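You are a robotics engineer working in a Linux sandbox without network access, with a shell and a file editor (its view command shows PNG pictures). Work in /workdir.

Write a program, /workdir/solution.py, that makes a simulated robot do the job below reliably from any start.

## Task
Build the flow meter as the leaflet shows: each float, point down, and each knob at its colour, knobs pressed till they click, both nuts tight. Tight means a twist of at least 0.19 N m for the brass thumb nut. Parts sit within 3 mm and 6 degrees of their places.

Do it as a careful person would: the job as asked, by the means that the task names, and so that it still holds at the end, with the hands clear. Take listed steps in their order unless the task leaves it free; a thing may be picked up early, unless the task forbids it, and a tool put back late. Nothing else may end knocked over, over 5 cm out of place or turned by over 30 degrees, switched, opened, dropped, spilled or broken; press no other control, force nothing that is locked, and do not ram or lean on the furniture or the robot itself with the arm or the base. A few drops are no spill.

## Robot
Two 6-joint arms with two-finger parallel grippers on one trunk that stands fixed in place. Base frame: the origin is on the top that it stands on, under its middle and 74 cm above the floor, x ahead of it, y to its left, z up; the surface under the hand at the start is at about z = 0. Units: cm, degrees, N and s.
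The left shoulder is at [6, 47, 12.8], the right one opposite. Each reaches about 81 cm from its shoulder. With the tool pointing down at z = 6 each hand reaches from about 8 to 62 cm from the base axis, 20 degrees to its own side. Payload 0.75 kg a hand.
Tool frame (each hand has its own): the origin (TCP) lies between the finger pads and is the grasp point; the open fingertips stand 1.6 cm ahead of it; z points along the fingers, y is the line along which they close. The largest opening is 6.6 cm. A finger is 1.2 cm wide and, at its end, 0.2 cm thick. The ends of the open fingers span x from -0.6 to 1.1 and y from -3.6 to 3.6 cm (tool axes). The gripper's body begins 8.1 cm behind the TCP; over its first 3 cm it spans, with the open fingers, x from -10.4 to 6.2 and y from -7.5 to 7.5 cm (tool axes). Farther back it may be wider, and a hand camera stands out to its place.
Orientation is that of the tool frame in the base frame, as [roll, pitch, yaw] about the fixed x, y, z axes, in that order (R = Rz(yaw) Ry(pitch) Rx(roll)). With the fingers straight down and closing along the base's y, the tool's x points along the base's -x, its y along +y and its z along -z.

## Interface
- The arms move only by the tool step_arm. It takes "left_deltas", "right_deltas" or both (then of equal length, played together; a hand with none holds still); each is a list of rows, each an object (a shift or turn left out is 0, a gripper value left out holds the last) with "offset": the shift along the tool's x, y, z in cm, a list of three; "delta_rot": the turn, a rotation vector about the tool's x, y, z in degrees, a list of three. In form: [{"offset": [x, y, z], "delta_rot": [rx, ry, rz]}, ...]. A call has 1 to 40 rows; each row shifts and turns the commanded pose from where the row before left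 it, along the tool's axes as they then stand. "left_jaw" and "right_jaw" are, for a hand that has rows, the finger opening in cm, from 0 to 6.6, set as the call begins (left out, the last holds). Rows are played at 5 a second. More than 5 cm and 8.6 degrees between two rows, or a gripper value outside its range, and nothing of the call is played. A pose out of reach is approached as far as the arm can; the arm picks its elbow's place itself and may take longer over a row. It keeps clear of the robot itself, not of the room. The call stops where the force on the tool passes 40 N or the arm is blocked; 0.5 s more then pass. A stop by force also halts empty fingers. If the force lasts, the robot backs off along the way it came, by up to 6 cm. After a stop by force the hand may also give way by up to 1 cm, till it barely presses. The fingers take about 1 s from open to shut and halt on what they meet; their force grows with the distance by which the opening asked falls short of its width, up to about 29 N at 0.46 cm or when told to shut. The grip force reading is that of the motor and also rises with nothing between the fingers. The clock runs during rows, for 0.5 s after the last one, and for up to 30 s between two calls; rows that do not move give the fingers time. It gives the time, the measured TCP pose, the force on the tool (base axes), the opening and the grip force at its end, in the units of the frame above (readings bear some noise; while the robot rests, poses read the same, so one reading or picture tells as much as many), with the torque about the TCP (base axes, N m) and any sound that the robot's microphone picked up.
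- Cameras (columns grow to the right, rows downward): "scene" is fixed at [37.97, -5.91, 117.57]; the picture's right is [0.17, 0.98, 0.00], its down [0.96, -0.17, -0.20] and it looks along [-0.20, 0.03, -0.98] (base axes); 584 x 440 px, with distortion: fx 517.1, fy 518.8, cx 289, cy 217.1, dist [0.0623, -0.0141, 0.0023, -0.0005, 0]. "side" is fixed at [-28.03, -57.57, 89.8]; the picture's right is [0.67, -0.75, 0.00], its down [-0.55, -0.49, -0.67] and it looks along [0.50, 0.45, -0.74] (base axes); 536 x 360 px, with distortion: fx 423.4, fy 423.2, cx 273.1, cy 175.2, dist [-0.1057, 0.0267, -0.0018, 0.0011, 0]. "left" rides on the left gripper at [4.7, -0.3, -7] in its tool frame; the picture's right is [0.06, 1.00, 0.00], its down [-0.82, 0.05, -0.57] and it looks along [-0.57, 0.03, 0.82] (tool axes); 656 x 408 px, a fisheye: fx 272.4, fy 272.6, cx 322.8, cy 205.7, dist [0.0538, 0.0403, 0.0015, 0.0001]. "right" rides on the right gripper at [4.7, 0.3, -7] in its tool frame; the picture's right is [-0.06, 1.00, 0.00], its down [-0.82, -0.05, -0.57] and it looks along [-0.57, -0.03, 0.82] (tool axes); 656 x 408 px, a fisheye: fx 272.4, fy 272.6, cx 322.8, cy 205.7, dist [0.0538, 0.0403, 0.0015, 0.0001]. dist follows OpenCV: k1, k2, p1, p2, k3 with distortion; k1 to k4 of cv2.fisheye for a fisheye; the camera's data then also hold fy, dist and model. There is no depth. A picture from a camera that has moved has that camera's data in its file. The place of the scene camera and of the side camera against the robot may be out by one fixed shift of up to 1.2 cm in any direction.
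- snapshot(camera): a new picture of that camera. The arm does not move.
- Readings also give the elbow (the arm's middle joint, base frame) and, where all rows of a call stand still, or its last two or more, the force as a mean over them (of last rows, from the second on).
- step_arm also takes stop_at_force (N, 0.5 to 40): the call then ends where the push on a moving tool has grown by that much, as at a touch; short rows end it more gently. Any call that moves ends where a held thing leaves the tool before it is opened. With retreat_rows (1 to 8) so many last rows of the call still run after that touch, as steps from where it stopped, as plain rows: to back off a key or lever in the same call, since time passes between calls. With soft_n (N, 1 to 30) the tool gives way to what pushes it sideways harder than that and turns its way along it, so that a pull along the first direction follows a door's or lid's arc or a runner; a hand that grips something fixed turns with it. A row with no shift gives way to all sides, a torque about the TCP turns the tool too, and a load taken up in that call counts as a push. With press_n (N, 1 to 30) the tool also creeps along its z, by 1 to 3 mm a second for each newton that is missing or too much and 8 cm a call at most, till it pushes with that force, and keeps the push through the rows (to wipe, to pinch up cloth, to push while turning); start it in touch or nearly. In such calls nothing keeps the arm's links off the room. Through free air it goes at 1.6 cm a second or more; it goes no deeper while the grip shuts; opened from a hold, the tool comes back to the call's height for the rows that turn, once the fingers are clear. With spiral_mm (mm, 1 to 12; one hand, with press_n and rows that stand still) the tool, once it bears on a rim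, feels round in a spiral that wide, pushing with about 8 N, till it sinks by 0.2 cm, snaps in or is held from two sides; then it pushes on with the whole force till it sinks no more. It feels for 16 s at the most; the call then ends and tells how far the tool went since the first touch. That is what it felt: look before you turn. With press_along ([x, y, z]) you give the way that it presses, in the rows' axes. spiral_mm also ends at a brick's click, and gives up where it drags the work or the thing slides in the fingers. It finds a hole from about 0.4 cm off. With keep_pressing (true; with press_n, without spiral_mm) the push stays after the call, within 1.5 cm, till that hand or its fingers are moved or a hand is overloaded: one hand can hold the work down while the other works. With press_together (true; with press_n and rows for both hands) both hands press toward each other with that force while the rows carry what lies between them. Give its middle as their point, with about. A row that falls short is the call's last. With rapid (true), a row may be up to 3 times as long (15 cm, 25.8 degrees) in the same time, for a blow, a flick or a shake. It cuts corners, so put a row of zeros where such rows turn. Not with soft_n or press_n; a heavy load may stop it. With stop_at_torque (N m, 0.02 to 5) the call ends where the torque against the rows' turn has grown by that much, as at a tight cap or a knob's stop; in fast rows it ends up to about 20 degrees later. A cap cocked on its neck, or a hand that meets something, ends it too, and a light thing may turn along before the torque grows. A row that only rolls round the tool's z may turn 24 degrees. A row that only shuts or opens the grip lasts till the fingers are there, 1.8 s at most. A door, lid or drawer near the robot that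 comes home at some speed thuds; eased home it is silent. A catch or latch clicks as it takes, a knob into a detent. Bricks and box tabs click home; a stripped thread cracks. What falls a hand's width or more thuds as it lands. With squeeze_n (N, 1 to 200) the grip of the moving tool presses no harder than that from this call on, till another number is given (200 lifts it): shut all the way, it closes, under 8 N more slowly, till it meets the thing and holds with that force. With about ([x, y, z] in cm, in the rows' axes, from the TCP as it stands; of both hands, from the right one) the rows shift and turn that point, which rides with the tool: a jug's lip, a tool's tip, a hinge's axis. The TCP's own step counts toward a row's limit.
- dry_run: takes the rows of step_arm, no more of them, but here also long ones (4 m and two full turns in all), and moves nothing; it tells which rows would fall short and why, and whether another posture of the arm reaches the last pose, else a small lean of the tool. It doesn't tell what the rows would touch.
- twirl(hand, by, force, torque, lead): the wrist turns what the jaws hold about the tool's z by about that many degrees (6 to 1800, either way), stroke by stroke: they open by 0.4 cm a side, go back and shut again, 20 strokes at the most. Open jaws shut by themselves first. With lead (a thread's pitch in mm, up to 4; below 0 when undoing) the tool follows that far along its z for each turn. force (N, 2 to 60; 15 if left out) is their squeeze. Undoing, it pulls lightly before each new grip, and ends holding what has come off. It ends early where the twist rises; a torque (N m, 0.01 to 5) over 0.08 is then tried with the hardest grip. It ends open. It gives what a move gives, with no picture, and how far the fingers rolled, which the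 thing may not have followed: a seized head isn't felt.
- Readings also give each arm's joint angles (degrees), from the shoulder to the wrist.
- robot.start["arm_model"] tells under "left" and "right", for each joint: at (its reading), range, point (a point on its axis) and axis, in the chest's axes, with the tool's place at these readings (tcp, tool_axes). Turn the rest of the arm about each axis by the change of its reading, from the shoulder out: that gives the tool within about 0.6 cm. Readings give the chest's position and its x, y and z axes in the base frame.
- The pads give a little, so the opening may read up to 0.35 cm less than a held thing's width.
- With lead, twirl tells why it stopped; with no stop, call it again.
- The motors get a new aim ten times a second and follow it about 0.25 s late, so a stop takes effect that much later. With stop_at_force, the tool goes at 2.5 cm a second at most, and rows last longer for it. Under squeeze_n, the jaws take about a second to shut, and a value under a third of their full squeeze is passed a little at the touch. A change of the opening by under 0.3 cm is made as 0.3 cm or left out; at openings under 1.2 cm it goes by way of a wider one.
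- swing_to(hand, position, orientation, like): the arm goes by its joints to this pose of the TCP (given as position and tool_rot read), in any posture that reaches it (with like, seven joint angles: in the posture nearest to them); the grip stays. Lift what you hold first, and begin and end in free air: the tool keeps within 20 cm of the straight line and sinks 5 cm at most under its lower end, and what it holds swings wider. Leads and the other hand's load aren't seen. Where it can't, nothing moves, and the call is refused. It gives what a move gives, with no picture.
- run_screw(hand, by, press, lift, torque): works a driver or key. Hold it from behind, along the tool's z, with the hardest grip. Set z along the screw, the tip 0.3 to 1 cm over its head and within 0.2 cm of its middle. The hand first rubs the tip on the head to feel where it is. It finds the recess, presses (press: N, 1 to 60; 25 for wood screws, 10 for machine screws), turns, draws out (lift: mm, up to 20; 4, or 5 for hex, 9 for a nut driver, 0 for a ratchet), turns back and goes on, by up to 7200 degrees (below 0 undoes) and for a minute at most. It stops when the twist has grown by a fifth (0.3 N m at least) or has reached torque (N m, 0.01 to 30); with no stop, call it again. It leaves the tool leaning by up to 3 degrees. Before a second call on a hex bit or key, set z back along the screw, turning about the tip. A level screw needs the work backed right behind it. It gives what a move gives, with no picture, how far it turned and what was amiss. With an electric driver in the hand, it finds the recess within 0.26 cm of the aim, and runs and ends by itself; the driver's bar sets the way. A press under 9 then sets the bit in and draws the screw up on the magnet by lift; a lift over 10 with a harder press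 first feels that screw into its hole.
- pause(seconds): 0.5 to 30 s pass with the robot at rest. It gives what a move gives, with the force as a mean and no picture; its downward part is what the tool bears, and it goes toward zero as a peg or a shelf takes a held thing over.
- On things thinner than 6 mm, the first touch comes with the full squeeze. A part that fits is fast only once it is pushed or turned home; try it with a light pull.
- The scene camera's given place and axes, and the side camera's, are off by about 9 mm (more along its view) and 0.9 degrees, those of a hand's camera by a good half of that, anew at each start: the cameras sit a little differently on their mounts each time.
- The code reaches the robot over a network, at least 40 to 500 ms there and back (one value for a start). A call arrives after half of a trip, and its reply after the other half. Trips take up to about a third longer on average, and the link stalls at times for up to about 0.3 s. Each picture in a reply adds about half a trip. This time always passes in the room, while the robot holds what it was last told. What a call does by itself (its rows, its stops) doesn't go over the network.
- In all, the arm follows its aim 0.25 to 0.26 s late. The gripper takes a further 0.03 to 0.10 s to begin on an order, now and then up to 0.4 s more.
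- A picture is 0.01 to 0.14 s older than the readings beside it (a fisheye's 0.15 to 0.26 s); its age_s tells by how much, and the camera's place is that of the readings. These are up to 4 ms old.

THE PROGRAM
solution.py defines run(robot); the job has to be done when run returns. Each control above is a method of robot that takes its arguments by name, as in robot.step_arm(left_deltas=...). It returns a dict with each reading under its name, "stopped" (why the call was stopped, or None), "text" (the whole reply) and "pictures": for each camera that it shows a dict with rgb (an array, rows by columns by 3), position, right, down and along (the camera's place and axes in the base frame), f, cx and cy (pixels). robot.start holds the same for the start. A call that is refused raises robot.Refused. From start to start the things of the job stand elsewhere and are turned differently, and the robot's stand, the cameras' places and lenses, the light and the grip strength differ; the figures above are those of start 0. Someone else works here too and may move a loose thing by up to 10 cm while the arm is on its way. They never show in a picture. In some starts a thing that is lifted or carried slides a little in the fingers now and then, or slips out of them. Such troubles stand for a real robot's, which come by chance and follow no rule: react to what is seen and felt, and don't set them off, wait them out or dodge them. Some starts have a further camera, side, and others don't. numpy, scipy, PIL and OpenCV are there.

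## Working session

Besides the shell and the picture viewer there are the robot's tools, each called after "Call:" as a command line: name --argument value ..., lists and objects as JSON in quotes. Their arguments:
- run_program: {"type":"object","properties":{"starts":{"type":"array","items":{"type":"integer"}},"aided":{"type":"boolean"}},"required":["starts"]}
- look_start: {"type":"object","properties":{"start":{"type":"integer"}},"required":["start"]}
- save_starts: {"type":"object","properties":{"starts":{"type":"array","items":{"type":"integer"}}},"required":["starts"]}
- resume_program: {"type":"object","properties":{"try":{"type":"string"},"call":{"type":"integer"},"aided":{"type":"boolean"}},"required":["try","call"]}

Start 0 reads:
time_s: 0.0
left_position: [28.34, 5.44, 27.54]
left_tool_rot: [178.8, -0.7, 179.6]
left_contact_force: [0.0, 0.0, -0.5]
left_wrist_torque: [0.0, -0.01, 0.01]
left_grip_width: 6.6
left_gripper_force: 0.0
left_joint angles: [61.7, 29.6, 0.0, 37.7, 0.1, 114.1, 61.3]
left_elbow: [15.51, 29.42, 35.91]
right_position: [28.79, -20.57, 29.81]
right_tool_rot: [-179.3, -0.7, -179.6]
right_contact_force: [0.3, 0.0, 0.0]
right_wrist_torque: [-0.01, 0.02, 0.02]
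right_grip_width: 6.6
right_gripper_force: 0.1
right_joint angles: [49.2, 0.2, 0.0, 76.3, 0.1, 104.5, 48.8]
right_elbow: [10.0, -42.42, 42.8]
chest position: [-0.0, -0.01, 12.81]
chest axes: [[1.0, 0.0004, 0.0], [-0.0004, 1.0, 0.0], [0.0, 0.0, 1.0]]
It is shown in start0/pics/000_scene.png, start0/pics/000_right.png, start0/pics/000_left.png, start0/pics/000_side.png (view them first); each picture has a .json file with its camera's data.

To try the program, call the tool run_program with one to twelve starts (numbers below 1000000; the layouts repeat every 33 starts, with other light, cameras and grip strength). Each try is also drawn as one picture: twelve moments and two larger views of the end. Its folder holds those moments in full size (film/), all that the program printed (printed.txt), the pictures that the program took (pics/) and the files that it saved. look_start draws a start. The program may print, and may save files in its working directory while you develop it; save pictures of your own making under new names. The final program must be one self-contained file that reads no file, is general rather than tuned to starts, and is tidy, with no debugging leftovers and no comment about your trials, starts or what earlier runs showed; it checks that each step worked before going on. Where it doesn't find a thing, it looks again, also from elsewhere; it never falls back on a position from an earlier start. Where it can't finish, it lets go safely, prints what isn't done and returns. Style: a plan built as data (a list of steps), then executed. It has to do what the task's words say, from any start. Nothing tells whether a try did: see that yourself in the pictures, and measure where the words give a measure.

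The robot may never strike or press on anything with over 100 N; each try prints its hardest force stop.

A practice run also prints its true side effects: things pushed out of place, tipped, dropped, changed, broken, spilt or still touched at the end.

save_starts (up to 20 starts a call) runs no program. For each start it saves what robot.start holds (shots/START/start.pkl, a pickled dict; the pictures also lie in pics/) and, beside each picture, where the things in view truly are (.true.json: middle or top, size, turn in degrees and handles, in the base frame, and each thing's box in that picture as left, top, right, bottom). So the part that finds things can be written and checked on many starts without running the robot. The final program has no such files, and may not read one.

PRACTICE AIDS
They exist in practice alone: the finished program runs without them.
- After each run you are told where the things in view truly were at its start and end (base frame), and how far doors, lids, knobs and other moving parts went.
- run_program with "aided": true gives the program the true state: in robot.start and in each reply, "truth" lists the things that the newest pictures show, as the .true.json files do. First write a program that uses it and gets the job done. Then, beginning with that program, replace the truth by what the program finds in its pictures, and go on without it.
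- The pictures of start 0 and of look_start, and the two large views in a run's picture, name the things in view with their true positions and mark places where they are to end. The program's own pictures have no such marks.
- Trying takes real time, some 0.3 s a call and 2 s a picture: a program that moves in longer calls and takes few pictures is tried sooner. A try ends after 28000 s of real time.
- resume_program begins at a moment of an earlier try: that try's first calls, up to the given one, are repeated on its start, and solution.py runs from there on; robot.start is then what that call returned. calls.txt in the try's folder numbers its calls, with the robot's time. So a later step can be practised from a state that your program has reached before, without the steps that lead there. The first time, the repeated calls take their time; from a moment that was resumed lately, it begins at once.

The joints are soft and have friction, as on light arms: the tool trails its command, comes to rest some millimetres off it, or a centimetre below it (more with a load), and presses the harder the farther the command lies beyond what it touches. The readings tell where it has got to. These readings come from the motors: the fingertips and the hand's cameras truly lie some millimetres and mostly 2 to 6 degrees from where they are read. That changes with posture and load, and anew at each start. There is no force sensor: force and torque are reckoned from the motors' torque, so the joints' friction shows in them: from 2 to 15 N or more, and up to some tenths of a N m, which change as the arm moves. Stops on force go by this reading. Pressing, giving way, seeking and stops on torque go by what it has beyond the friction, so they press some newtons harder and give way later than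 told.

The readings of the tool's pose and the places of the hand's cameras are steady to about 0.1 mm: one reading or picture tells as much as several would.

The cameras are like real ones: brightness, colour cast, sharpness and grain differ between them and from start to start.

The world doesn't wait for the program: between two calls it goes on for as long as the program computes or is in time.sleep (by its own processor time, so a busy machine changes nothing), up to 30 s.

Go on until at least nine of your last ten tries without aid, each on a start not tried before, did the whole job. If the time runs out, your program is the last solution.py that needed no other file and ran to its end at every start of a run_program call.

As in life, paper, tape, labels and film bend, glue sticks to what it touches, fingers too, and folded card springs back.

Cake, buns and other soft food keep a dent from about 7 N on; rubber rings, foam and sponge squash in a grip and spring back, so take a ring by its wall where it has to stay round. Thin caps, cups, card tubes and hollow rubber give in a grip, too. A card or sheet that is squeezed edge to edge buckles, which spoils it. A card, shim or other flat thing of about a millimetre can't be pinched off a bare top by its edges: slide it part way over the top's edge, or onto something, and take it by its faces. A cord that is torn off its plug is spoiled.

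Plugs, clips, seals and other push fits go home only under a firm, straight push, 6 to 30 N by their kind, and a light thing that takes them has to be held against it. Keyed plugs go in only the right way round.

```bash
cd /workdir; ls -laR . | head -50; cat start0/pics/*.json; nproc; free -g; python3 -c "import cv2, scipy, numpy; print(cv2.__version__, scipy.__version__, numpy.__version__)"; python3 --version; pip list 2>/dev/null
```

```text
.:
total 16
drwxr-xr-x  4 agent agent 4096 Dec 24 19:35 .
drwxr-xr-x 22 root  root  4096 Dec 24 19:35 ..
drwxr-xr-x  2 agent agent 4096 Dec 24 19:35 pics
drwxr-xr-x  3 agent agent 4096 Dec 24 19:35 start0

./pics:
total 8
drwxr-xr-x 2 agent agent 4096 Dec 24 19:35 .
drwxr-xr-x 4 agent agent 4096 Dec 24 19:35 ..

./start0:
total 12
drwxr-xr-x 3 agent agent 4096 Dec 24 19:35 .
drwxr-xr-x 4 agent agent 4096 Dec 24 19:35 ..
drwxr-xr-x 2 agent agent 4096 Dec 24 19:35 pics

./start0/pics:
total 1532
drwxr-xr-x 2 agent agent   4096 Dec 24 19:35 .
drwxr-xr-x 3 agent agent   4096 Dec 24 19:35 ..
-rw-r--r-- 1 agent agent    266 Jan  1  1970 000_left.json
-rw-r--r-- 1 agent agent 392023 Jan  1  1970 000_left.png
-rw-r--r-- 1 agent agent    272 Jan  1  1970 000_right.json
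-rw-r--r-- 1 agent agent 427004 Jan  1  1970 000_right.png
-rw-r--r-- 1 agent agent    271 Jan  1  1970 000_scene.json
-rw-r--r-- 1 agent agent 404860 Jan  1  1970 000_scene.png
-rw-r--r-- 1 agent agent    274 Jan  1  1970 000_side.json
-rw-r--r-- 1 agent agent 311697 Jan  1  1970 000_side.png
{"position": [23.7, 5.0, 34.54], "right": [-0.054, 0.9983, 0.0214], "down": [0.8238, 0.0324, 0.5659], "along": [0.5642, 0.0482, -0.8242], "f": 272.4, "cx": 322.8, "cy": 205.7, "fy": 272.6, "dist": [0.0538, 0.0403, 0.0015, 0.0001], "model": "fisheye", "age_s": 0.212}{"position": [24.06, -20.32, 36.76], "right": [0.052, 0.9985, -0.0138], "down": [0.8242, -0.0351, 0.5651], "along": [0.5638, -0.0407, -0.8249], "f": 272.4, "cx": 322.8, "cy": 205.7, "fy": 272.6, "dist": [0.0538, 0.0403, 0.0015, 0.0001], "model": "fisheye", "age_s": 0.235}{"position": [37.97, -5.91, 117.57], "right": [0.1735, 0.9848, 0.0], "down": [0.965, -0.17, -0.1996], "along": [-0.1966, 0.0346, -0.9799], "f": 517.1, "cx": 289.0, "cy": 217.1, "fy": 518.8, "dist": [0.0623, -0.0141, 0.0023, -0.0005, 0], "model": "radial", "age_s": 0.092}{"position": [-28.03, -57.57, 89.8], "right": [0.6657, -0.7463, 0.0], "down": [-0.5516, -0.492, -0.6735], "along": [0.5026, 0.4484, -0.7391], "f": 423.4, "cx": 273.1, "cy": 175.2, "fy": 423.2, "dist": [-0.1057, 0.0267, -0.0018, 0.0011, 0], "model": "radial", "age_s": 0.066}2
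               total        used        free      shared  buff/cache   available
Mem:               3           0           3           0           0           3
Swap:              0           0           0
4.12.0 1.16.1 2.3.5
Python 3.13.15
```

View /workdir/start0/pics/000_scene.png

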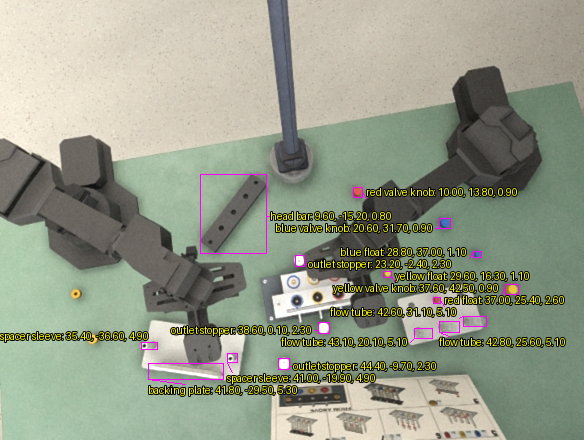

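View /workdir/start0/pics/000_right.png

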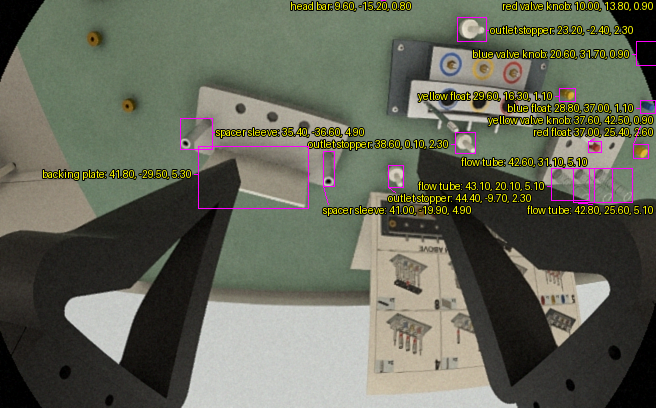

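View /workdir/start0/pics/000_left.png

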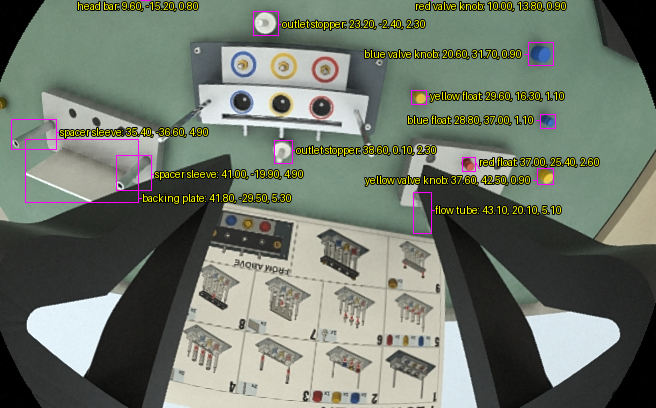

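View /workdir/start0/pics/000_side.png

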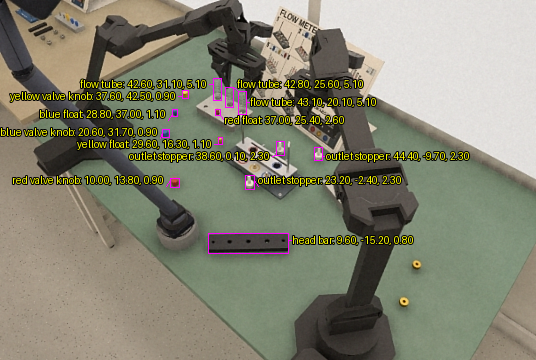

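Call:
save_starts --starts '[0,1,2,3,4,5,6,7,8,9,10,11,12,13,14,15,16,17,18,19]'

```text
shots/0: start.pkl, pics/000_scene.true.json, pics/000_right.true.json, pics/000_left.true.json, pics/000_side.true.json
shots/1: start.pkl, pics/000_scene.true.json, pics/000_right.true.json, pics/000_left.true.json, pics/000_side.true.json
shots/2: start.pkl, pics/000_scene.true.json, pics/000_right.true.json, pics/000_left.true.json, pics/000_side.true.json
shots/3: start.pkl, pics/000_scene.true.json, pics/000_right.true.json, pics/000_left.true.json, pics/000_side.true.json
shots/4: start.pkl, pics/000_scene.true.json, pics/000_right.true.json, pics/000_left.true.json, pics/000_side.true.json
shots/5: start.pkl, pics/000_scene.true.json, pics/000_right.true.json, pics/000_left.true.json, pics/000_side.true.json
shots/6: start.pkl, pics/000_scene.true.json, pics/000_right.true.json, pics/000_left.true.json, pics/000_side.true.json
shots/7: start.pkl, pics/000_scene.true.json, pics/000_right.true.json, pics/000_left.true.json, pics/000_side.true.json
shots/8: start.pkl, pics/000_scene.true.json, pics/000_right.true.json, pics/000_left.true.json, pics/000_side.true.json
shots/9: start.pkl, pics/000_scene.true.json, pics/000_right.true.json, pics/000_left.true.json, pics/000_side.true.json
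shots/10: start.pkl, pics/000_scene.true.json, pics/000_right.true.json, pics/000_left.true.json, pics/000_side.true.json
shots/11: start.pkl, pics/000_scene.true.json, pics/000_right.true.json, pics/000_left.true.json, pics/000_side.true.json
shots/12: start.pkl, pics/000_scene.true.json, pics/000_right.true.json, pics/000_left.true.json, pics/000_side.true.json
shots/13: start.pkl, pics/000_scene.true.json, pics/000_right.true.json, pics/000_left.true.json, pics/000_side.true.json
shots/14: start.pkl, pics/000_scene.true.json, pics/000_right.true.json, pics/000_left.true.json, pics/000_side.true.json
shots/15: start.pkl, pics/000_scene.true.json, pics/000_right.true.json, pics/000_left.true.json, pics/000_side.true.json
shots/16: start.pkl, pics/000_scene.true.json, pics/000_right.true.json, pics/000_left.true.json, pics/000_side.true.json
shots/17: start.pkl, pics/000_scene.true.json, pics/000_right.true.json, pics/000_left.true.json, pics/000_side.true.json
shots/18: start.pkl, pics/000_scene.true.json, pics/000_right.true.json, pics/000_left.true.json, pics/000_side.true.json
shots/19: start.pkl, pics/000_scene.true.json, pics/000_right.true.json, pics/000_left.true.json, pics/000_side.true.json
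```

```bash
cd /workdir; ls -R shots/0; cat shots/0/pics/000_scene.true.json; echo; python3 -c "
import pickle
d=pickle.load(open('shots/0/start.pkl','rb'))
for k,v in d.items():
    if k=='pictures':
        for c,p in v.items():
            print(c,{a:(b if a!='rgb' else b.shape) for a,b in p.items()})
    else: print(k,':',v)
"
```

```text
shots/0:
pics
start.pkl

shots/0/pics:
000_left.json
000_left.png
000_left.true.json
000_right.json
000_right.png
000_right.true.json
000_scene.json
000_scene.png
000_scene.true.json
000_side.json
000_side.png
000_side.true.json
{"time_s": 0.0, "things": [{"name": "flow tube", "centre": [42.6, 31.1, 5.1], "size": [2.0, 2.0, 9.0], "yaw": -87.0, "tilt": 0, "foot_top_z": [0.6, 9.6], "box": [463, 316, 486, 326]}, {"name": "red float", "centre": [37.0, 25.4, 2.6], "size": [1.3, 1.3, 2.2], "yaw": -87.0, "tilt": 0, "foot_top_z": [1.5, 3.7], "box": [433, 297, 440, 303]}, {"name": "outlet stopper", "centre": [44.4, -9.7, 2.3], "size": [2.3, 2.3, 4.6], "yaw": -124.0, "tilt": 0, "foot_top_z": [0.0, 4.6], "box": [278, 358, 289, 369]}, {"name": "flow tube", "centre": [42.8, 25.6, 5.1], "size": [2.0, 2.0, 9.0], "yaw": -87.0, "tilt": 0, "foot_top_z": [0.6, 9.6], "box": [439, 321, 459, 332]}, {"name": "yellow float", "centre": [29.6, 16.3, 1.1], "size": [1.3, 1.3, 2.2], "yaw": 28.0, "tilt": 0, "foot_top_z": [0.0, 2.2], "box": [383, 271, 391, 277]}, {"name": "outlet stopper", "centre": [38.6, 0.1, 2.3], "size": [2.3, 2.3, 4.6], "yaw": 101.0, "tilt": 0, "foot_top_z": [0.0, 4.6], "box": [318, 322, 329, 333]}, {"name": "flow tube", "centre": [43.1, 20.1, 5.1], "size": [2.0, 2.0, 9.0], "yaw": -87.0, "tilt": 0, "foot_top_z": [0.6, 9.6], "box": [414, 328, 432, 338]}, {"name": "blue float", "centre": [28.8, 37.0, 1.1], "size": [1.3, 1.3, 2.2], "yaw": -122.0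, "tilt": 0, "foot_top_z": [0.0, 2.2], "box": [473, 251, 481, 257]}, {"name": "outlet stopper", "centre": [23.2, -2.4, 2.3], "size": [2.3, 2.3, 4.6], "yaw": 104.0, "tilt": 0, "foot_top_z": [0.0, 4.6], "box": [295, 255, 304, 266]}, {"name": "spacer sleeve", "centre": [41.0, -19.9, 4.9], "size": [1.3, 1.3, 8.5], "yaw": -109.0, "tilt": 0, "foot_top_z": [0.6, 9.1], "box": [227, 353, 237, 362]}, {"name": "spacer sleeve", "centre": [35.4, -36.6, 4.9], "size": [1.3, 1.3, 8.5], "yaw": -109.0, "tilt": 0, "foot_top_z": [0.6, 9.1], "box": [141, 342, 157, 349]}, {"name": "backing plate", "centre": [41.8, -29.5, 5.3], "size": [14.0, 0.4, 9.4], "yaw": -109.0, "tilt": 0, "foot_top_z": [0.6, 10.0], "box": [148, 363, 223, 379]}, {"name": "head bar", "centre": [9.6, -15.2, 0.8], "size": [19.6, 4.4, 1.6], "yaw": 134.0, "tilt": 0, "foot_top_z": [0.0, 1.6], "box": [200, 174, 266, 253]}, {"name": "red valve knob", "centre": [10.0, 13.8, 0.9], "size": [2.0, 2.0, 1.8], "yaw": 45.0, "tilt": 0, "foot_top_z": [0.0, 1.8], "box": [353, 187, 362, 197]}, {"name": "yellow valve knob", "centre": [37.6, 42.5, 0.9], "size": [2.0, 2.0, 1.8], "yaw": -62.0, "tilt": 0, "foot_top_z": [0.0, 1.8], "box": [505, 284, 518, 294]}, {"name": "blue valve knob", "centre": [20.6, 31.7, 0.9], "size": [2.0, 2.0, 1.8], "yaw": 165.0, "tilt": 0, "foot_top_z": [0.0, 1.8], "box": [439, 218, 450, 228]}]}
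stopped : None
text : time_s: 0.0
left_position: [28.34, 5.44, 27.54]
left_tool_rot: [178.8, -0.7, 179.6]
left_contact_force: [0.0, 0.0, -0.5]
left_wrist_torque: [0.0, -0.01, 0.01]
left_grip_width: 6.6
left_gripper_force: 0.0
left_joint angles: [61.7, 29.6, 0.0, 37.7, 0.1, 114.1, 61.3]
left_elbow: [15.51, 29.42, 35.91]
right_position: [28.79, -20.57, 29.81]
right_tool_rot: [-179.3, -0.7, -179.6]
right_contact_force: [0.3, 0.0, 0.0]
right_wrist_torque: [-0.01, 0.02, 0.02]
right_grip_width: 6.6
right_gripper_force: 0.1
right_joint angles: [49.2, 0.2, 0.0, 76.3, 0.1, 104.5, 48.8]
right_elbow: [10.0, -42.42, 42.8]
chest position: [-0.0, -0.01, 12.81]
chest axes: [[1.0, 0.0004, 0.0], [-0.0004, 1.0, 0.0], [0.0, 0.0, 1.0]]
time_s : 0.0
left_position : [28.34, 5.44, 27.54]
left_tool_rot : [178.8, -0.7, 179.6]
left_contact_force : [0.0, 0.0, -0.5]
left_wrist_torque : [0.0, -0.01, 0.01]
left_grip_width : 6.6
left_gripper_force : 0.0
left_joint angles : [61.7, 29.6, 0.0, 37.7, 0.1, 114.1, 61.3]
left_elbow : [15.51, 29.42, 35.91]
right_position : [28.79, -20.57, 29.81]
right_tool_rot : [-179.3, -0.7, -179.6]
right_contact_force : [0.3, 0.0, 0.0]
right_wrist_torque : [-0.01, 0.02, 0.02]
right_grip_width : 6.6
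right_gripper_force : 0.1
right_joint angles : [49.2, 0.2, 0.0, 76.3, 0.1, 104.5, 48.8]
right_elbow : [10.0, -42.42, 42.8]
chest position : [-0.0, -0.01, 12.81]
chest axes : [[1.0, 0.0004, 0.0], [-0.0004, 1.0, 0.0], [0.0, 0.0, 1.0]]
scene {'position': array([ 37.97,  -5.91, 117.57]), 'right': array([0.1735, 0.9848, 0.    ]), 'down': array([ 0.965 , -0.17  , -0.1996]), 'along': array([-0.1966,  0.0346, -0.9799]), 'f': 517.1, 'cx': 289.0, 'cy': 217.1, 'fy': 518.8, 'dist': array([ 0.0623, -0.0141,  0.0023, -0.0005,  0.    ]), 'model': 'radial', 'age_s': 0.092, 'rgb': (440, 584, 3)}
right {'position': array([ 24.06, -20.32,  36.76]), 'right': array([ 0.052 ,  0.9985, -0.0138]), 'down': array([ 0.8242, -0.0351,  0.5651]), 'along': array([ 0.5638, -0.0407, -0.8249]), 'f': 272.4, 'cx': 322.8, 'cy': 205.7, 'fy': 272.6, 'dist': array([0.0538, 0.0403, 0.0015, 0.0001]), 'model': 'fisheye', 'age_s': 0.235, 'rgb': (408, 656, 3)}
left {'position': array([23.7 ,  5.  , 34.54]), 'right': array([-0.054 ,  0.9983,  0.0214]), 'down': array([0.8238, 0.0324, 0.5659]), 'along': array([ 0.5642,  0.0482, -0.8242]), 'f': 272.4, 'cx': 322.8, 'cy': 205.7, 'fy': 272.6, 'dist': array([0.0538, 0.0403, 0.0015, 0.0001]), 'model': 'fisheye', 'age_s': 0.212, 'rgb': (408, 656, 3)}
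side {'position': array([-28.03, -57.57,  89.8 ]), 'right': array([ 0.6657, -0.7463,  0.    ]), 'down': array([-0.5516, -0.492 , -0.6735]), 'along': array([ 0.5026,  0.4484, -0.7391]), 'f': 423.4, 'cx': 273.1, 'cy': 175.2, 'fy': 423.2, 'dist': array([-0.1057,  0.0267, -0.0018,  0.0011,  0.    ]), 'model': 'radial', 'age_s': 0.066, 'rgb': (360, 536, 3)}
arm_model : {'left': {'at': [61.71, 29.64, 0.0, 37.66, 0.08, 114.12, 61.28], 'range': [[-175.0, 175.0], [-104.0, 70.0], [0.0, 0.0], [2.0, 178.0], [-175.0, 175.0], [-105.0, 126.0], [-175.0, 175.0]], 'point': [[6.0, 47.0, -4.8], [6.0, 47.0, 0.0], [6.0, 47.0, 0.0], [15.48, 29.38, 23.13], [24.23, 13.13, 30.85], [28.6, 5.01, 34.71], [28.47, 5.23, 24.24]], 'axis': [[0.0, 0.0, -1.0], [0.8806, 0.4739, 0.0], [0.0, 0.0, 0.0], [0.8806, 0.4739, 0.0], [-0.4372, 0.8124, -0.3859], [0.8808, 0.4734, -0.0013], [0.0129, -0.0212, 0.9997]], 'slides': [False, False, False, False, False, False, False], 'tcp': [28.35, 5.43, 14.74], 'tool_axes': [[-0.9999, 0.0071, 0.0123], [0.0074, 0.9998, 0.0211], [-0.0121, 0.0212, -0.9997]]}, 'right': {'at': [49.18, 0.24, 0.0, 76.28, 0.11, 104.54, 48.8], 'range': [[-175.0, 175.0], [-104.0, 70.0], [0.0, 0.0], [2.0, 178.0], [-175.0, 175.0], [-105.0, 126.0], [-175.0, 175.0]], 'point': [[6.0, -47.0, -4.8], [6.0, -47.0, 0.0], [6.0, -47.0, 0.0], [9.97, -42.4, 29.98], [22.69, -27.68, 34.64], [29.04, -20.32, 36.98], [28.9, -20.46, 26.5]], 'axis': [[0.0, 0.0, 1.0], [-0.7567, 0.6537, 0.0], [0.0, 0.0, 0.0], [-0.7567, 0.6537, 0.0], [0.6357, 0.7359, 0.2332], [-0.757, 0.6534, 0.0019], [-0.0134, -0.0126, -0.9998]], 'slides': [False, False, False, False, False, False, False], 'tcp': [28.78, -20.58, 17.0], 'tool_axes': [[-0.9999, -0.0063, 0.0127], [-0.0064, 0.9999, -0.0125], [-0.0126, -0.0126, -0.9998]]}}
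```

Call:
save_starts --starts '[20,21,22,23,24,25,26,27,28,29,30,31,32]'

```text
shots/20: start.pkl, pics/000_scene.true.json, pics/000_right.true.json, pics/000_left.true.json, pics/000_side.true.json
shots/21: start.pkl, pics/000_scene.true.json, pics/000_right.true.json, pics/000_left.true.json, pics/000_side.true.json
shots/22: start.pkl, pics/000_scene.true.json, pics/000_right.true.json, pics/000_left.true.json, pics/000_side.true.json
shots/23: start.pkl, pics/000_scene.true.json, pics/000_right.true.json, pics/000_left.true.json, pics/000_side.true.json
shots/24: start.pkl, pics/000_scene.true.json, pics/000_right.true.json, pics/000_left.true.json, pics/000_side.true.json
shots/25: start.pkl, pics/000_scene.true.json, pics/000_right.true.json, pics/000_left.true.json, pics/000_side.true.json
shots/26: start.pkl, pics/000_scene.true.json, pics/000_right.true.json, pics/000_left.true.json, pics/000_side.true.json
shots/27: start.pkl, pics/000_scene.true.json, pics/000_right.true.json, pics/000_left.true.json, pics/000_side.true.json
shots/28: start.pkl, pics/000_scene.true.json, pics/000_right.true.json, pics/000_left.true.json, pics/000_side.true.json
shots/29: start.pkl, pics/000_scene.true.json, pics/000_right.true.json, pics/000_left.true.json, pics/000_side.true.json
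shots/30: start.pkl, pics/000_scene.true.json, pics/000_right.true.json, pics/000_left.true.json, pics/000_side.true.json
shots/31: start.pkl, pics/000_scene.true.json, pics/000_right.true.json, pics/000_left.true.json, pics/000_side.true.json
shots/32: start.pkl, pics/000_scene.true.json, pics/000_right.true.json, pics/000_left.true.json, pics/000_side.true.json
```

```bash
cd /workdir; mkdir -p tmp; cat > tmp/m.py <<'E'
import pickle, cv2, numpy as np, sys
def load(s): return pickle.load(open(f'/workdir/shots/{s}/start.pkl','rb'))
d=load(0)
for c in ['left','right','scene','side']:
    im=d['pictures'][c]['rgb'][:,:,::-1]
    cv2.imwrite(f'tmp/s0_{c}.png',cv2.resize(im,None,fx=2.5,fy=2.5,interpolation=cv2.INTER_CUBIC))
for s in range(33):
    d=load(s)
    print(s, list(d['pictures']), d['left_position'], d['right_position'], d['pictures']['scene']['position'], d['pictures']['scene']['rgb'].shape, d['pictures']['scene']['f'], d['pictures']['left']['rgb'].shape, d['pictures']['left']['f'], d['pictures']['left']['model'], d['arm_model']['left']['point'][1], d['chest position'])
E
python3 tmp/m.py
```

```text
0 ['scene', 'right', 'left', 'side'] [28.34, 5.44, 27.54] [28.79, -20.57, 29.81] [ 37.97  -5.91 117.57] (440, 584, 3) 517.1 (408, 656, 3) 272.4 fisheye [6.0, 47.0, 0.0] [-0.0, -0.01, 12.81]
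1 ['scene', 'right', 'left', 'side'] [29.91, 18.86, 27.74] [27.16, -9.48, 27.62] [-13.62   3.33 110.62] (440, 584, 3) 567.4 (408, 656, 3) 272.4 fisheye [6.0, 47.0, 0.0] [0.01, 0.0, 12.8]
2 ['scene', 'right', 'left', 'side'] [30.43, 18.02, 27.8] [27.76, -7.6, 27.59] [-12.42  -7.33 107.32] (440, 584, 3) 569.1 (408, 656, 3) 272.4 fisheye [6.0, 47.0, 0.0] [-0.0, 0.0, 12.83]
3 ['scene', 'right', 'left', 'side'] [28.11, 6.75, 27.58] [30.57, -17.63, 27.72] [-34.46  77.96 100.42] (440, 584, 3) 585.8 (408, 656, 3) 272.4 fisheye [6.0, 47.0, 0.0] [-0.02, 0.02, 12.81]
4 ['scene', 'right', 'left', 'side'] [39.57, 47.17, 27.04] [28.65, -20.73, 27.8] [11.23 82.31 72.97] (440, 584, 3) 498.3 (408, 656, 3) 272.4 fisheye [6.0, 47.0, 0.0] [0.01, 0.0, 12.8]
5 ['scene', 'right', 'left', 'side'] [26.58, 23.45, 33.5] [28.3, -5.05, 27.61] [58.12 69.01 70.97] (440, 584, 3) 467.7 (408, 656, 3) 272.4 fisheye [6.0, 47.0, 0.0] [-0.02, -0.0, 12.79]
6 ['scene', 'right', 'left', 'side'] [39.6, 46.87, 29.48] [24.94, -37.34, 30.05] [-15.75  43.75 100.28] (440, 584, 3) 585.8 (408, 656, 3) 272.4 fisheye [6.0, 47.0, 0.0] [0.01, 0.01, 12.79]
7 ['scene', 'right', 'left', 'side'] [30.12, 18.68, 27.77] [28.71, -3.05, 27.11] [63.13 64.31 67.37] (440, 584, 3) 483.7 (408, 656, 3) 272.4 fisheye [6.0, 47.0, 0.0] [0.01, 0.01, 12.81]
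8 ['scene', 'right', 'left', 'side'] [39.62, 46.85, 27.18] [38.64, -41.8, 27.8] [-23.99  60.56  89.28] (440, 584, 3) 437.0 (408, 656, 3) 272.4 fisheye [6.0, 47.0, 0.0] [0.0, -0.01, 12.8]
9 ['scene', 'right', 'left', 'side'] [27.29, 9.52, 27.66] [32.65, -13.36, 27.65] [-10.48  24.97 112.61] (440, 584, 3) 585.8 (408, 656, 3) 272.4 fisheye [6.0, 47.0, 0.0] [-0.02, 0.01, 12.81]
10 ['scene', 'right', 'left', 'side'] [29.85, 19.02, 27.79] [28.05, -6.65, 27.58] [  8.92  21.9  108.86] (440, 584, 3) 485.0 (408, 656, 3) 272.4 fisheye [6.0, 47.0, 0.0] [0.01, 0.0, 12.81]
11 ['scene', 'right', 'left', 'side'] [32.94, 12.9, 27.62] [32.38, -14.0, 27.62] [  0.52  21.51 113.18] (440, 584, 3) 510.4 (408, 656, 3) 272.4 fisheye [6.0, 47.0, 0.0] [0.0, -0.02, 12.8]
12 ['scene', 'right', 'left', 'side'] [27.92, 7.5, 27.64] [31.15, -16.58, 27.71] [-12.85  -5.58 105.23] (440, 584, 3) 514.7 (408, 656, 3) 272.4 fisheye [6.0, 47.0, 0.0] [0.01, 0.02, 12.81]
13 ['scene', 'right', 'left', 'side'] [26.65, 11.3, 30.27] [31.96, -15.11, 27.7] [-21.79  -6.27 113.65] (440, 584, 3) 469.4 (408, 656, 3) 272.4 fisheye [6.0, 47.0, 0.0] [0.01, -0.01, 12.79]
14 ['scene', 'right', 'left', 'side'] [32.77, 13.32, 27.68] [25.85, -12.88, 31.31] [ 11.78  27.13 146.56] (440, 584, 3) 578.0 (408, 656, 3) 272.4 fisheye [6.0, 47.0, 0.0] [-0.01, -0.0, 12.78]
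15 ['scene', 'right', 'left', 'side'] [34.44, 28.97, 27.81] [28.48, -4.04, 27.57] [-27.78 -45.59  78.3 ] (440, 584, 3) 457.6 (408, 656, 3) 272.4 fisheye [6.0, 47.0, 0.0] [0.0, 0.01, 12.8]
16 ['scene', 'right', 'left', 'side'] [28.9, 20.54, 27.79] [30.02, -46.99, 32.4] [-19.11 -14.59 145.74] (440, 584, 3) 585.8 (408, 656, 3) 272.4 fisheye [6.0, 47.0, 0.0] [0.0, 0.02, 12.8]
17 ['scene', 'right', 'left', 'side'] [28.01, 7.06, 27.63] [29.46, -19.53, 27.79] [ -6.5   -8.45 105.05] (440, 584, 3) 497.7 (408, 656, 3) 272.4 fisheye [6.0, 47.0, 0.0] [0.0, -0.0, 12.8]
18 ['scene', 'right', 'left', 'side'] [26.79, 11.03, 31.25] [27.8, -7.57, 27.66] [63.45 62.77 79.86] (440, 584, 3) 433.8 (408, 656, 3) 272.4 fisheye [6.0, 47.0, 0.0] [0.02, 0.0, 12.82]
19 ['scene', 'right', 'left', 'side'] [29.81, 19.1, 27.8] [28.35, -4.98, 27.61] [ -5.31  30.52 105.59] (440, 584, 3) 502.9 (408, 656, 3) 272.4 fisheye [6.0, 47.0, 0.0] [-0.01, -0.0, 12.8]
20 ['scene', 'right', 'left', 'side'] [32.04, 14.95, 27.69] [31.35, -16.2, 27.69] [-13.52   3.03 112.64] (440, 584, 3) 526.2 (408, 656, 3) 272.4 fisheye [6.0, 47.0, 0.0] [0.01, -0.01, 12.82]
21 ['scene', 'right', 'left', 'side'] [31.08, 16.9, 27.7] [27.4, -8.74, 27.65] [ 49.51  -9.04 146.43] (440, 584, 3) 585.8 (408, 656, 3) 272.4 fisheye [6.0, 47.0, 0.0] [0.01, 0.01, 12.79]
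22 ['scene', 'right', 'left', 'side'] [39.57, 46.88, 27.06] [33.38, -25.09, 27.78] [-15.89  54.92  92.42] (440, 584, 3) 540.6 (408, 656, 3) 272.4 fisheye [6.0, 47.0, 0.0] [0.01, -0.0, 12.8]
23 ['scene', 'right', 'left', 'side'] [39.57, 46.89, 27.23] [29.67, -42.21, 27.94] [-16.71   7.34 118.03] (440, 584, 3) 492.3 (408, 656, 3) 272.4 fisheye [6.0, 47.0, 0.0] [0.0, 0.0, 12.79]
24 ['scene', 'right', 'left', 'side'] [29.89, 18.97, 30.24] [30.04, -46.99, 32.4] [  1.82  25.08 114.86] (440, 584, 3) 557.2 (408, 656, 3) 272.4 fisheye [6.0, 47.0, 0.0] [0.01, -0.0, 12.81]
25 ['scene', 'right', 'left', 'side'] [27.09, 10.11, 27.68] [32.7, -13.41, 27.67] [  1.52  28.61 112.39] (440, 584, 3) 467.0 (408, 656, 3) 272.4 fisheye [6.0, 47.0, 0.0] [-0.0, -0.01, 12.8]
26 ['scene', 'right', 'left', 'side'] [28.73, 3.5, 27.87] [29.06, -20.12, 27.8] [ 41.17  -9.22 146.05] (440, 584, 3) 585.8 (408, 656, 3) 272.4 fisheye [6.0, 47.0, 0.0] [-0.0, 0.01, 12.81]
27 ['scene', 'right', 'left', 'side'] [27.83, 7.74, 27.64] [30.18, -18.49, 27.75] [-12.87  -7.77 110.04] (440, 584, 3) 560.2 (408, 656, 3) 272.4 fisheye [6.0, 47.0, 0.0] [-0.0, 0.0, 12.79]
28 ['scene', 'right', 'left', 'side'] [28.44, 4.88, 27.57] [27.34, -22.51, 31.44] [-19.85   1.82 136.62] (440, 584, 3) 585.8 (408, 656, 3) 272.4 fisheye [6.0, 47.0, 0.0] [-0.0, 0.0, 12.78]
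29 ['scene', 'right', 'left', 'side'] [29.18, 30.06, 33.23] [30.02, -46.97, 32.4] [-16.08 -49.48  94.66] (440, 584, 3) 556.3 (408, 656, 3) 272.4 fisheye [6.0, 47.0, 0.0] [0.0, 0.02, 12.81]
30 ['scene', 'right', 'left', 'side'] [30.0, 46.89, 32.42] [28.83, -30.42, 35.7] [  2.42  21.34 120.29] (440, 584, 3) 585.8 (408, 656, 3) 272.4 fisheye [6.0, 47.0, 0.0] [-0.01, -0.01, 12.81]
31 ['scene', 'right', 'left', 'side'] [31.07, 16.98, 27.73] [27.77, -7.69, 27.65] [45.3  86.87 50.24] (440, 584, 3) 502.9 (408, 656, 3) 272.4 fisheye [6.0, 47.0, 0.0] [0.02, -0.02, 12.81]
32 ['scene', 'right', 'left', 'side'] [32.76, 13.18, 27.62] [32.56, -13.53, 27.66] [  0.11  14.47 109.28] (440, 584, 3) 473.7 (408, 656, 3) 272.4 fisheye [6.0, 47.0, 0.0] [0.01, 0.02, 12.81]
```

View /workdir/tmp/s0_left.png

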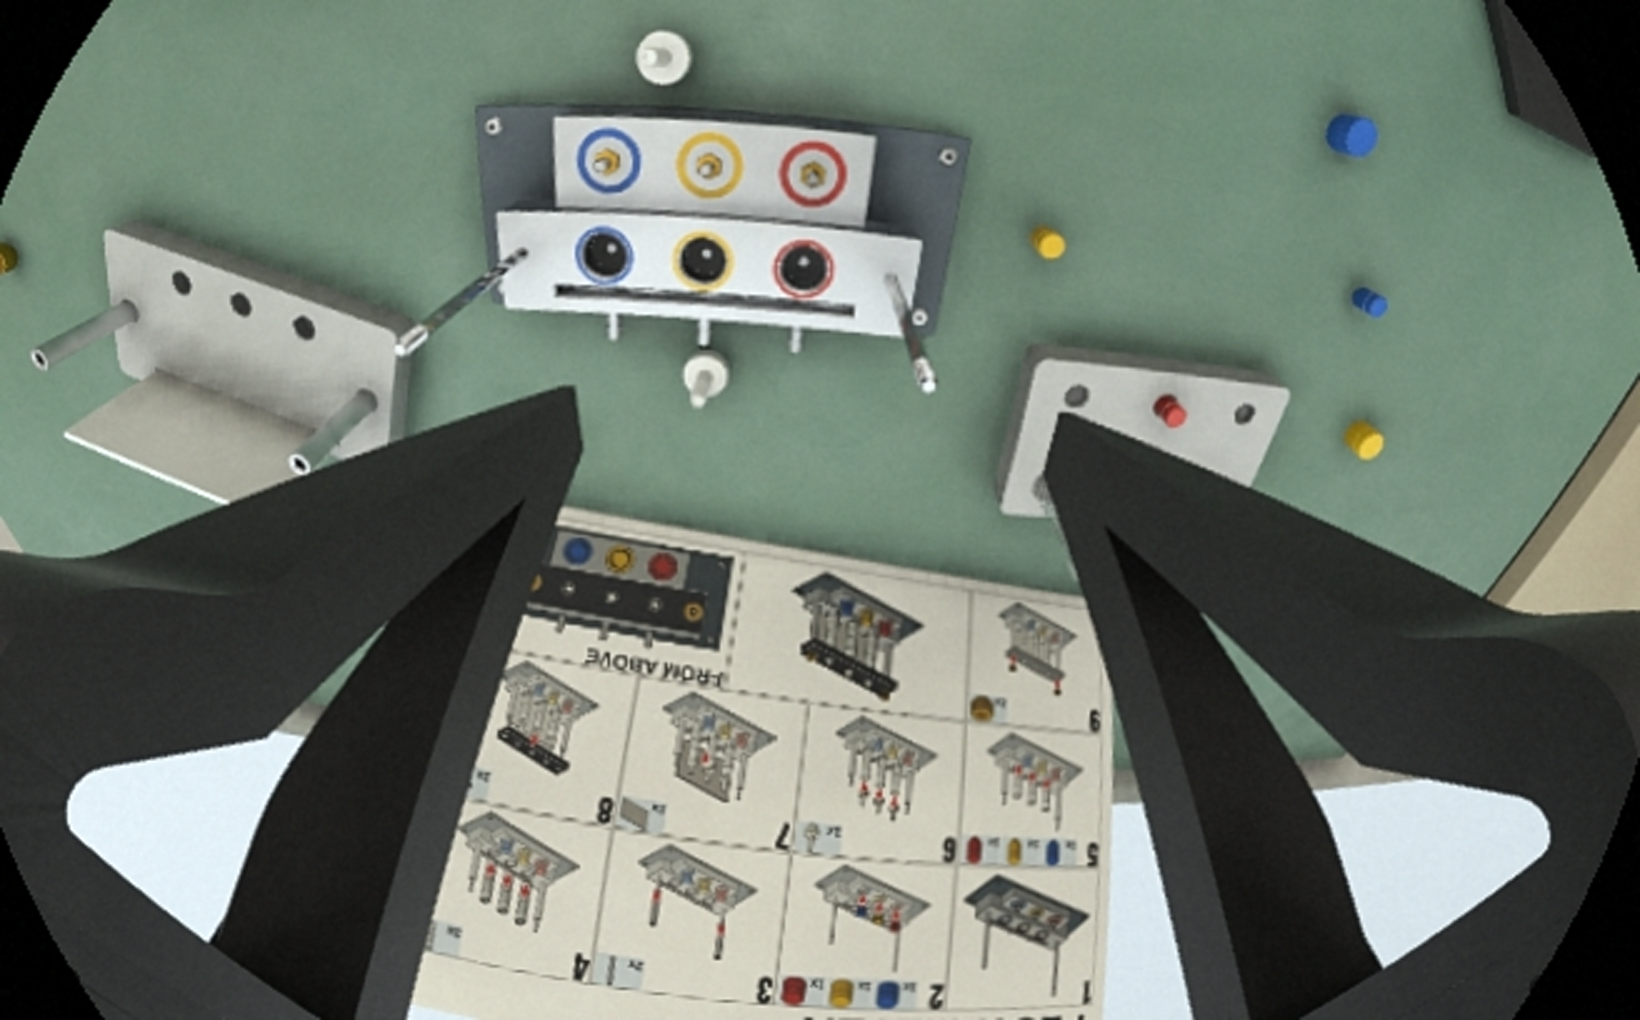

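View /workdir/tmp/s0_side.png

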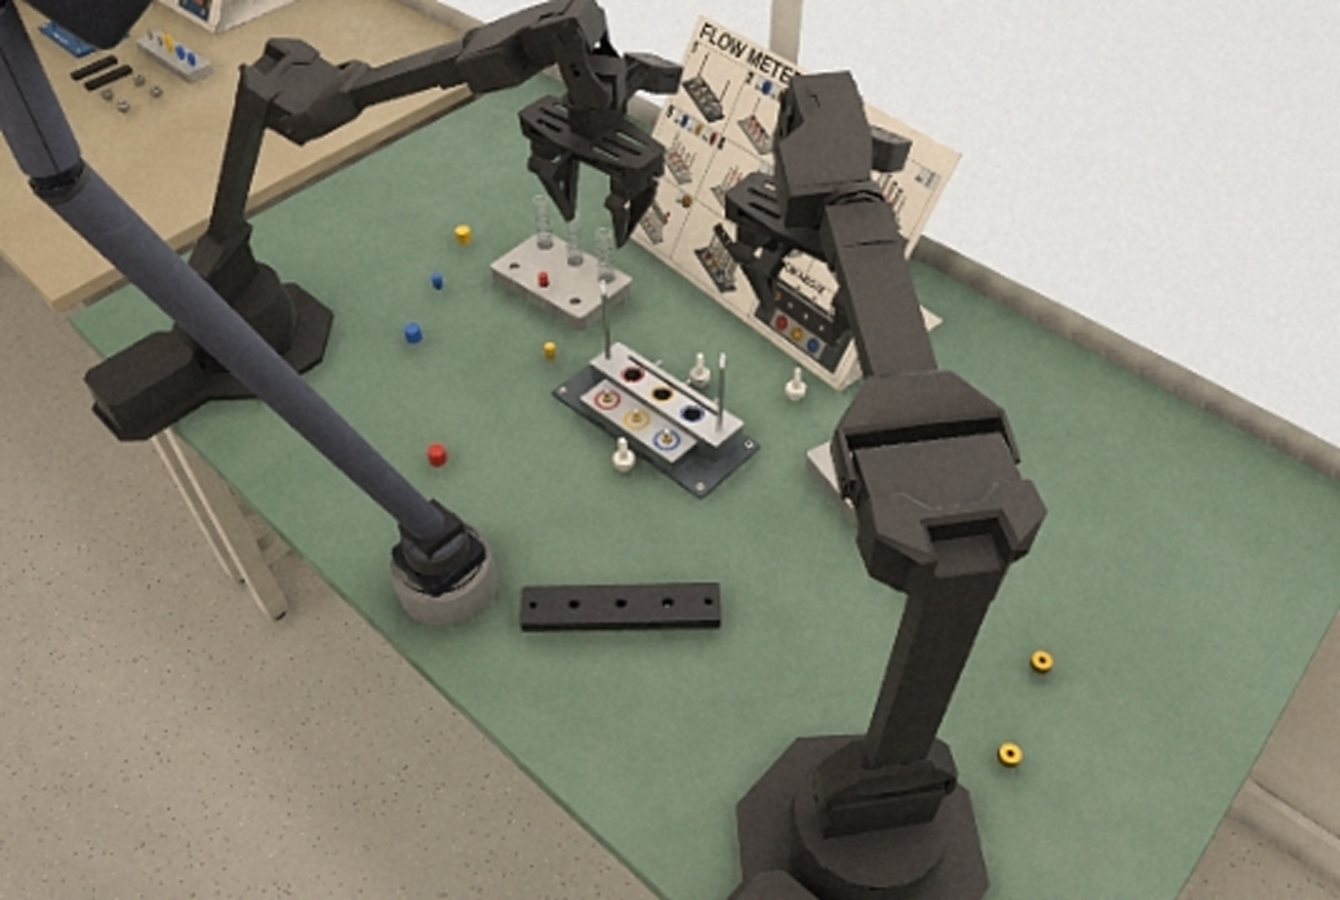

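View /workdir/tmp/s0_scene.png

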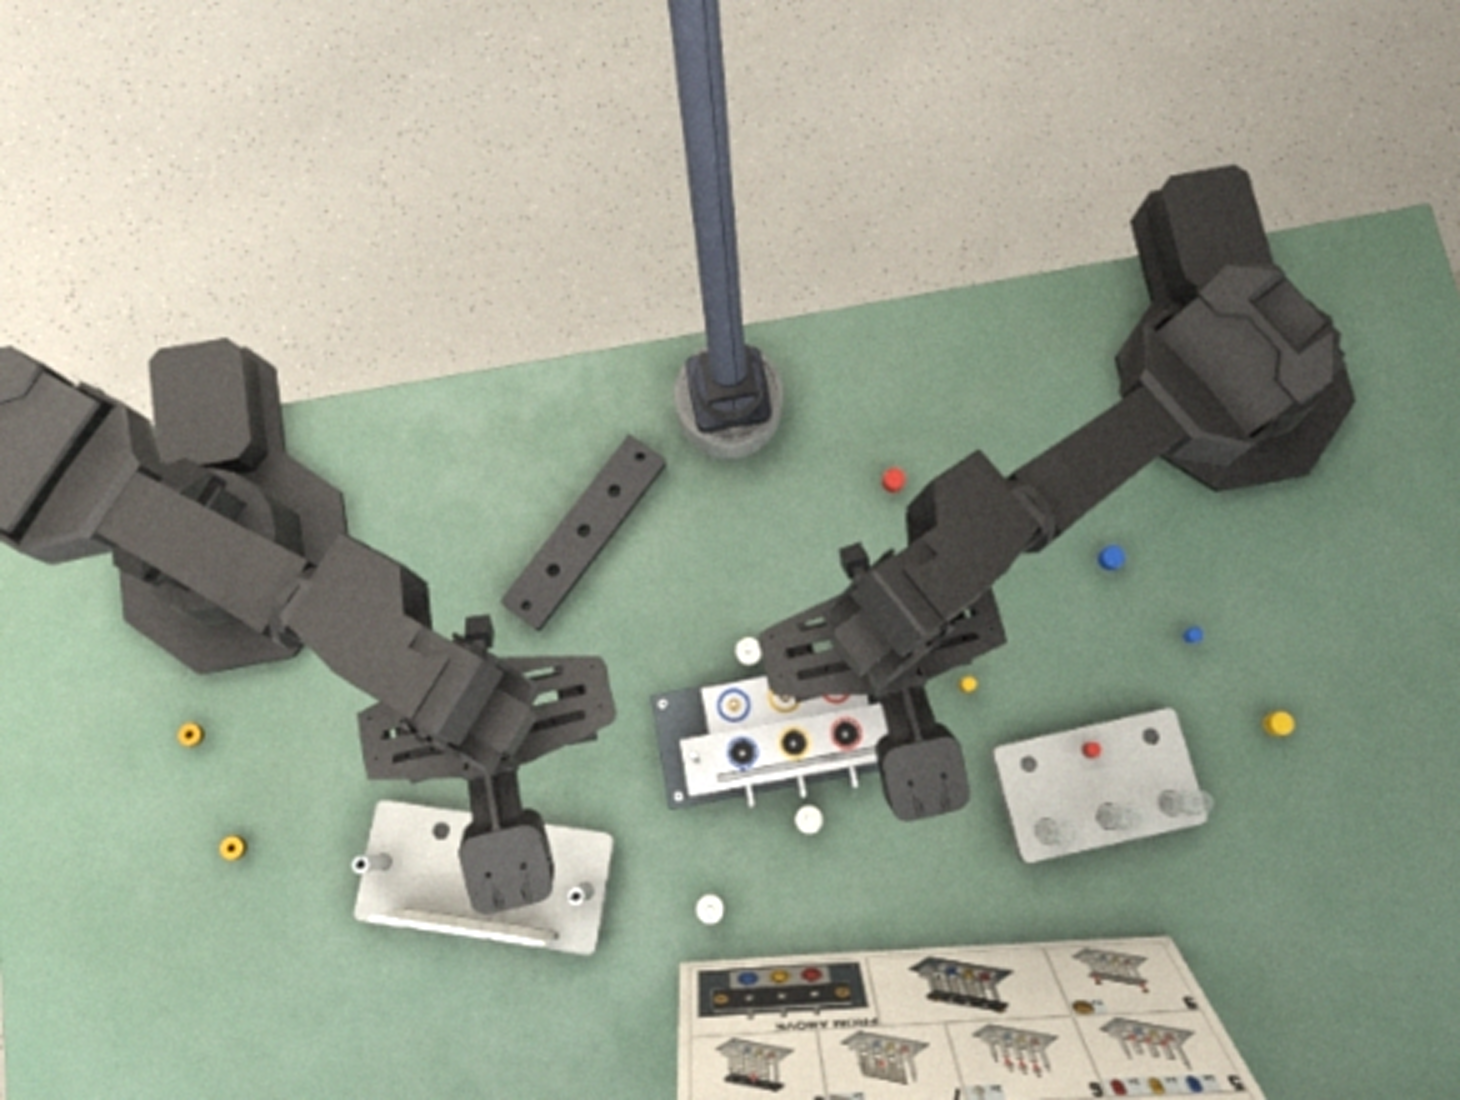

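```bash
cd /workdir; cat > tmp/m.py <<'E'
import pickle, cv2, numpy as np, sys
def load(s): return pickle.load(open(f'/workdir/shots/{s}/start.pkl','rb'))
for k in range(3):
    ims=[]
    for s in range(k*12,k*12+12):
        if s<33:
            im=load(s)['pictures']['scene']['rgb'][:,:,::-1].copy()
            cv2.putText(im,str(s),(5,25),0,1,(0,0,255),2)
        else: im=np.zeros((440,584,3),np.uint8)
        ims.append(im)
    cv2.imwrite(f'tmp/all{k}.png',np.vstack([np.hstack(ims[i*3:i*3+3]) for i in range(4)]))
E
python3 tmp/m.py
```

```text
(no output)
```

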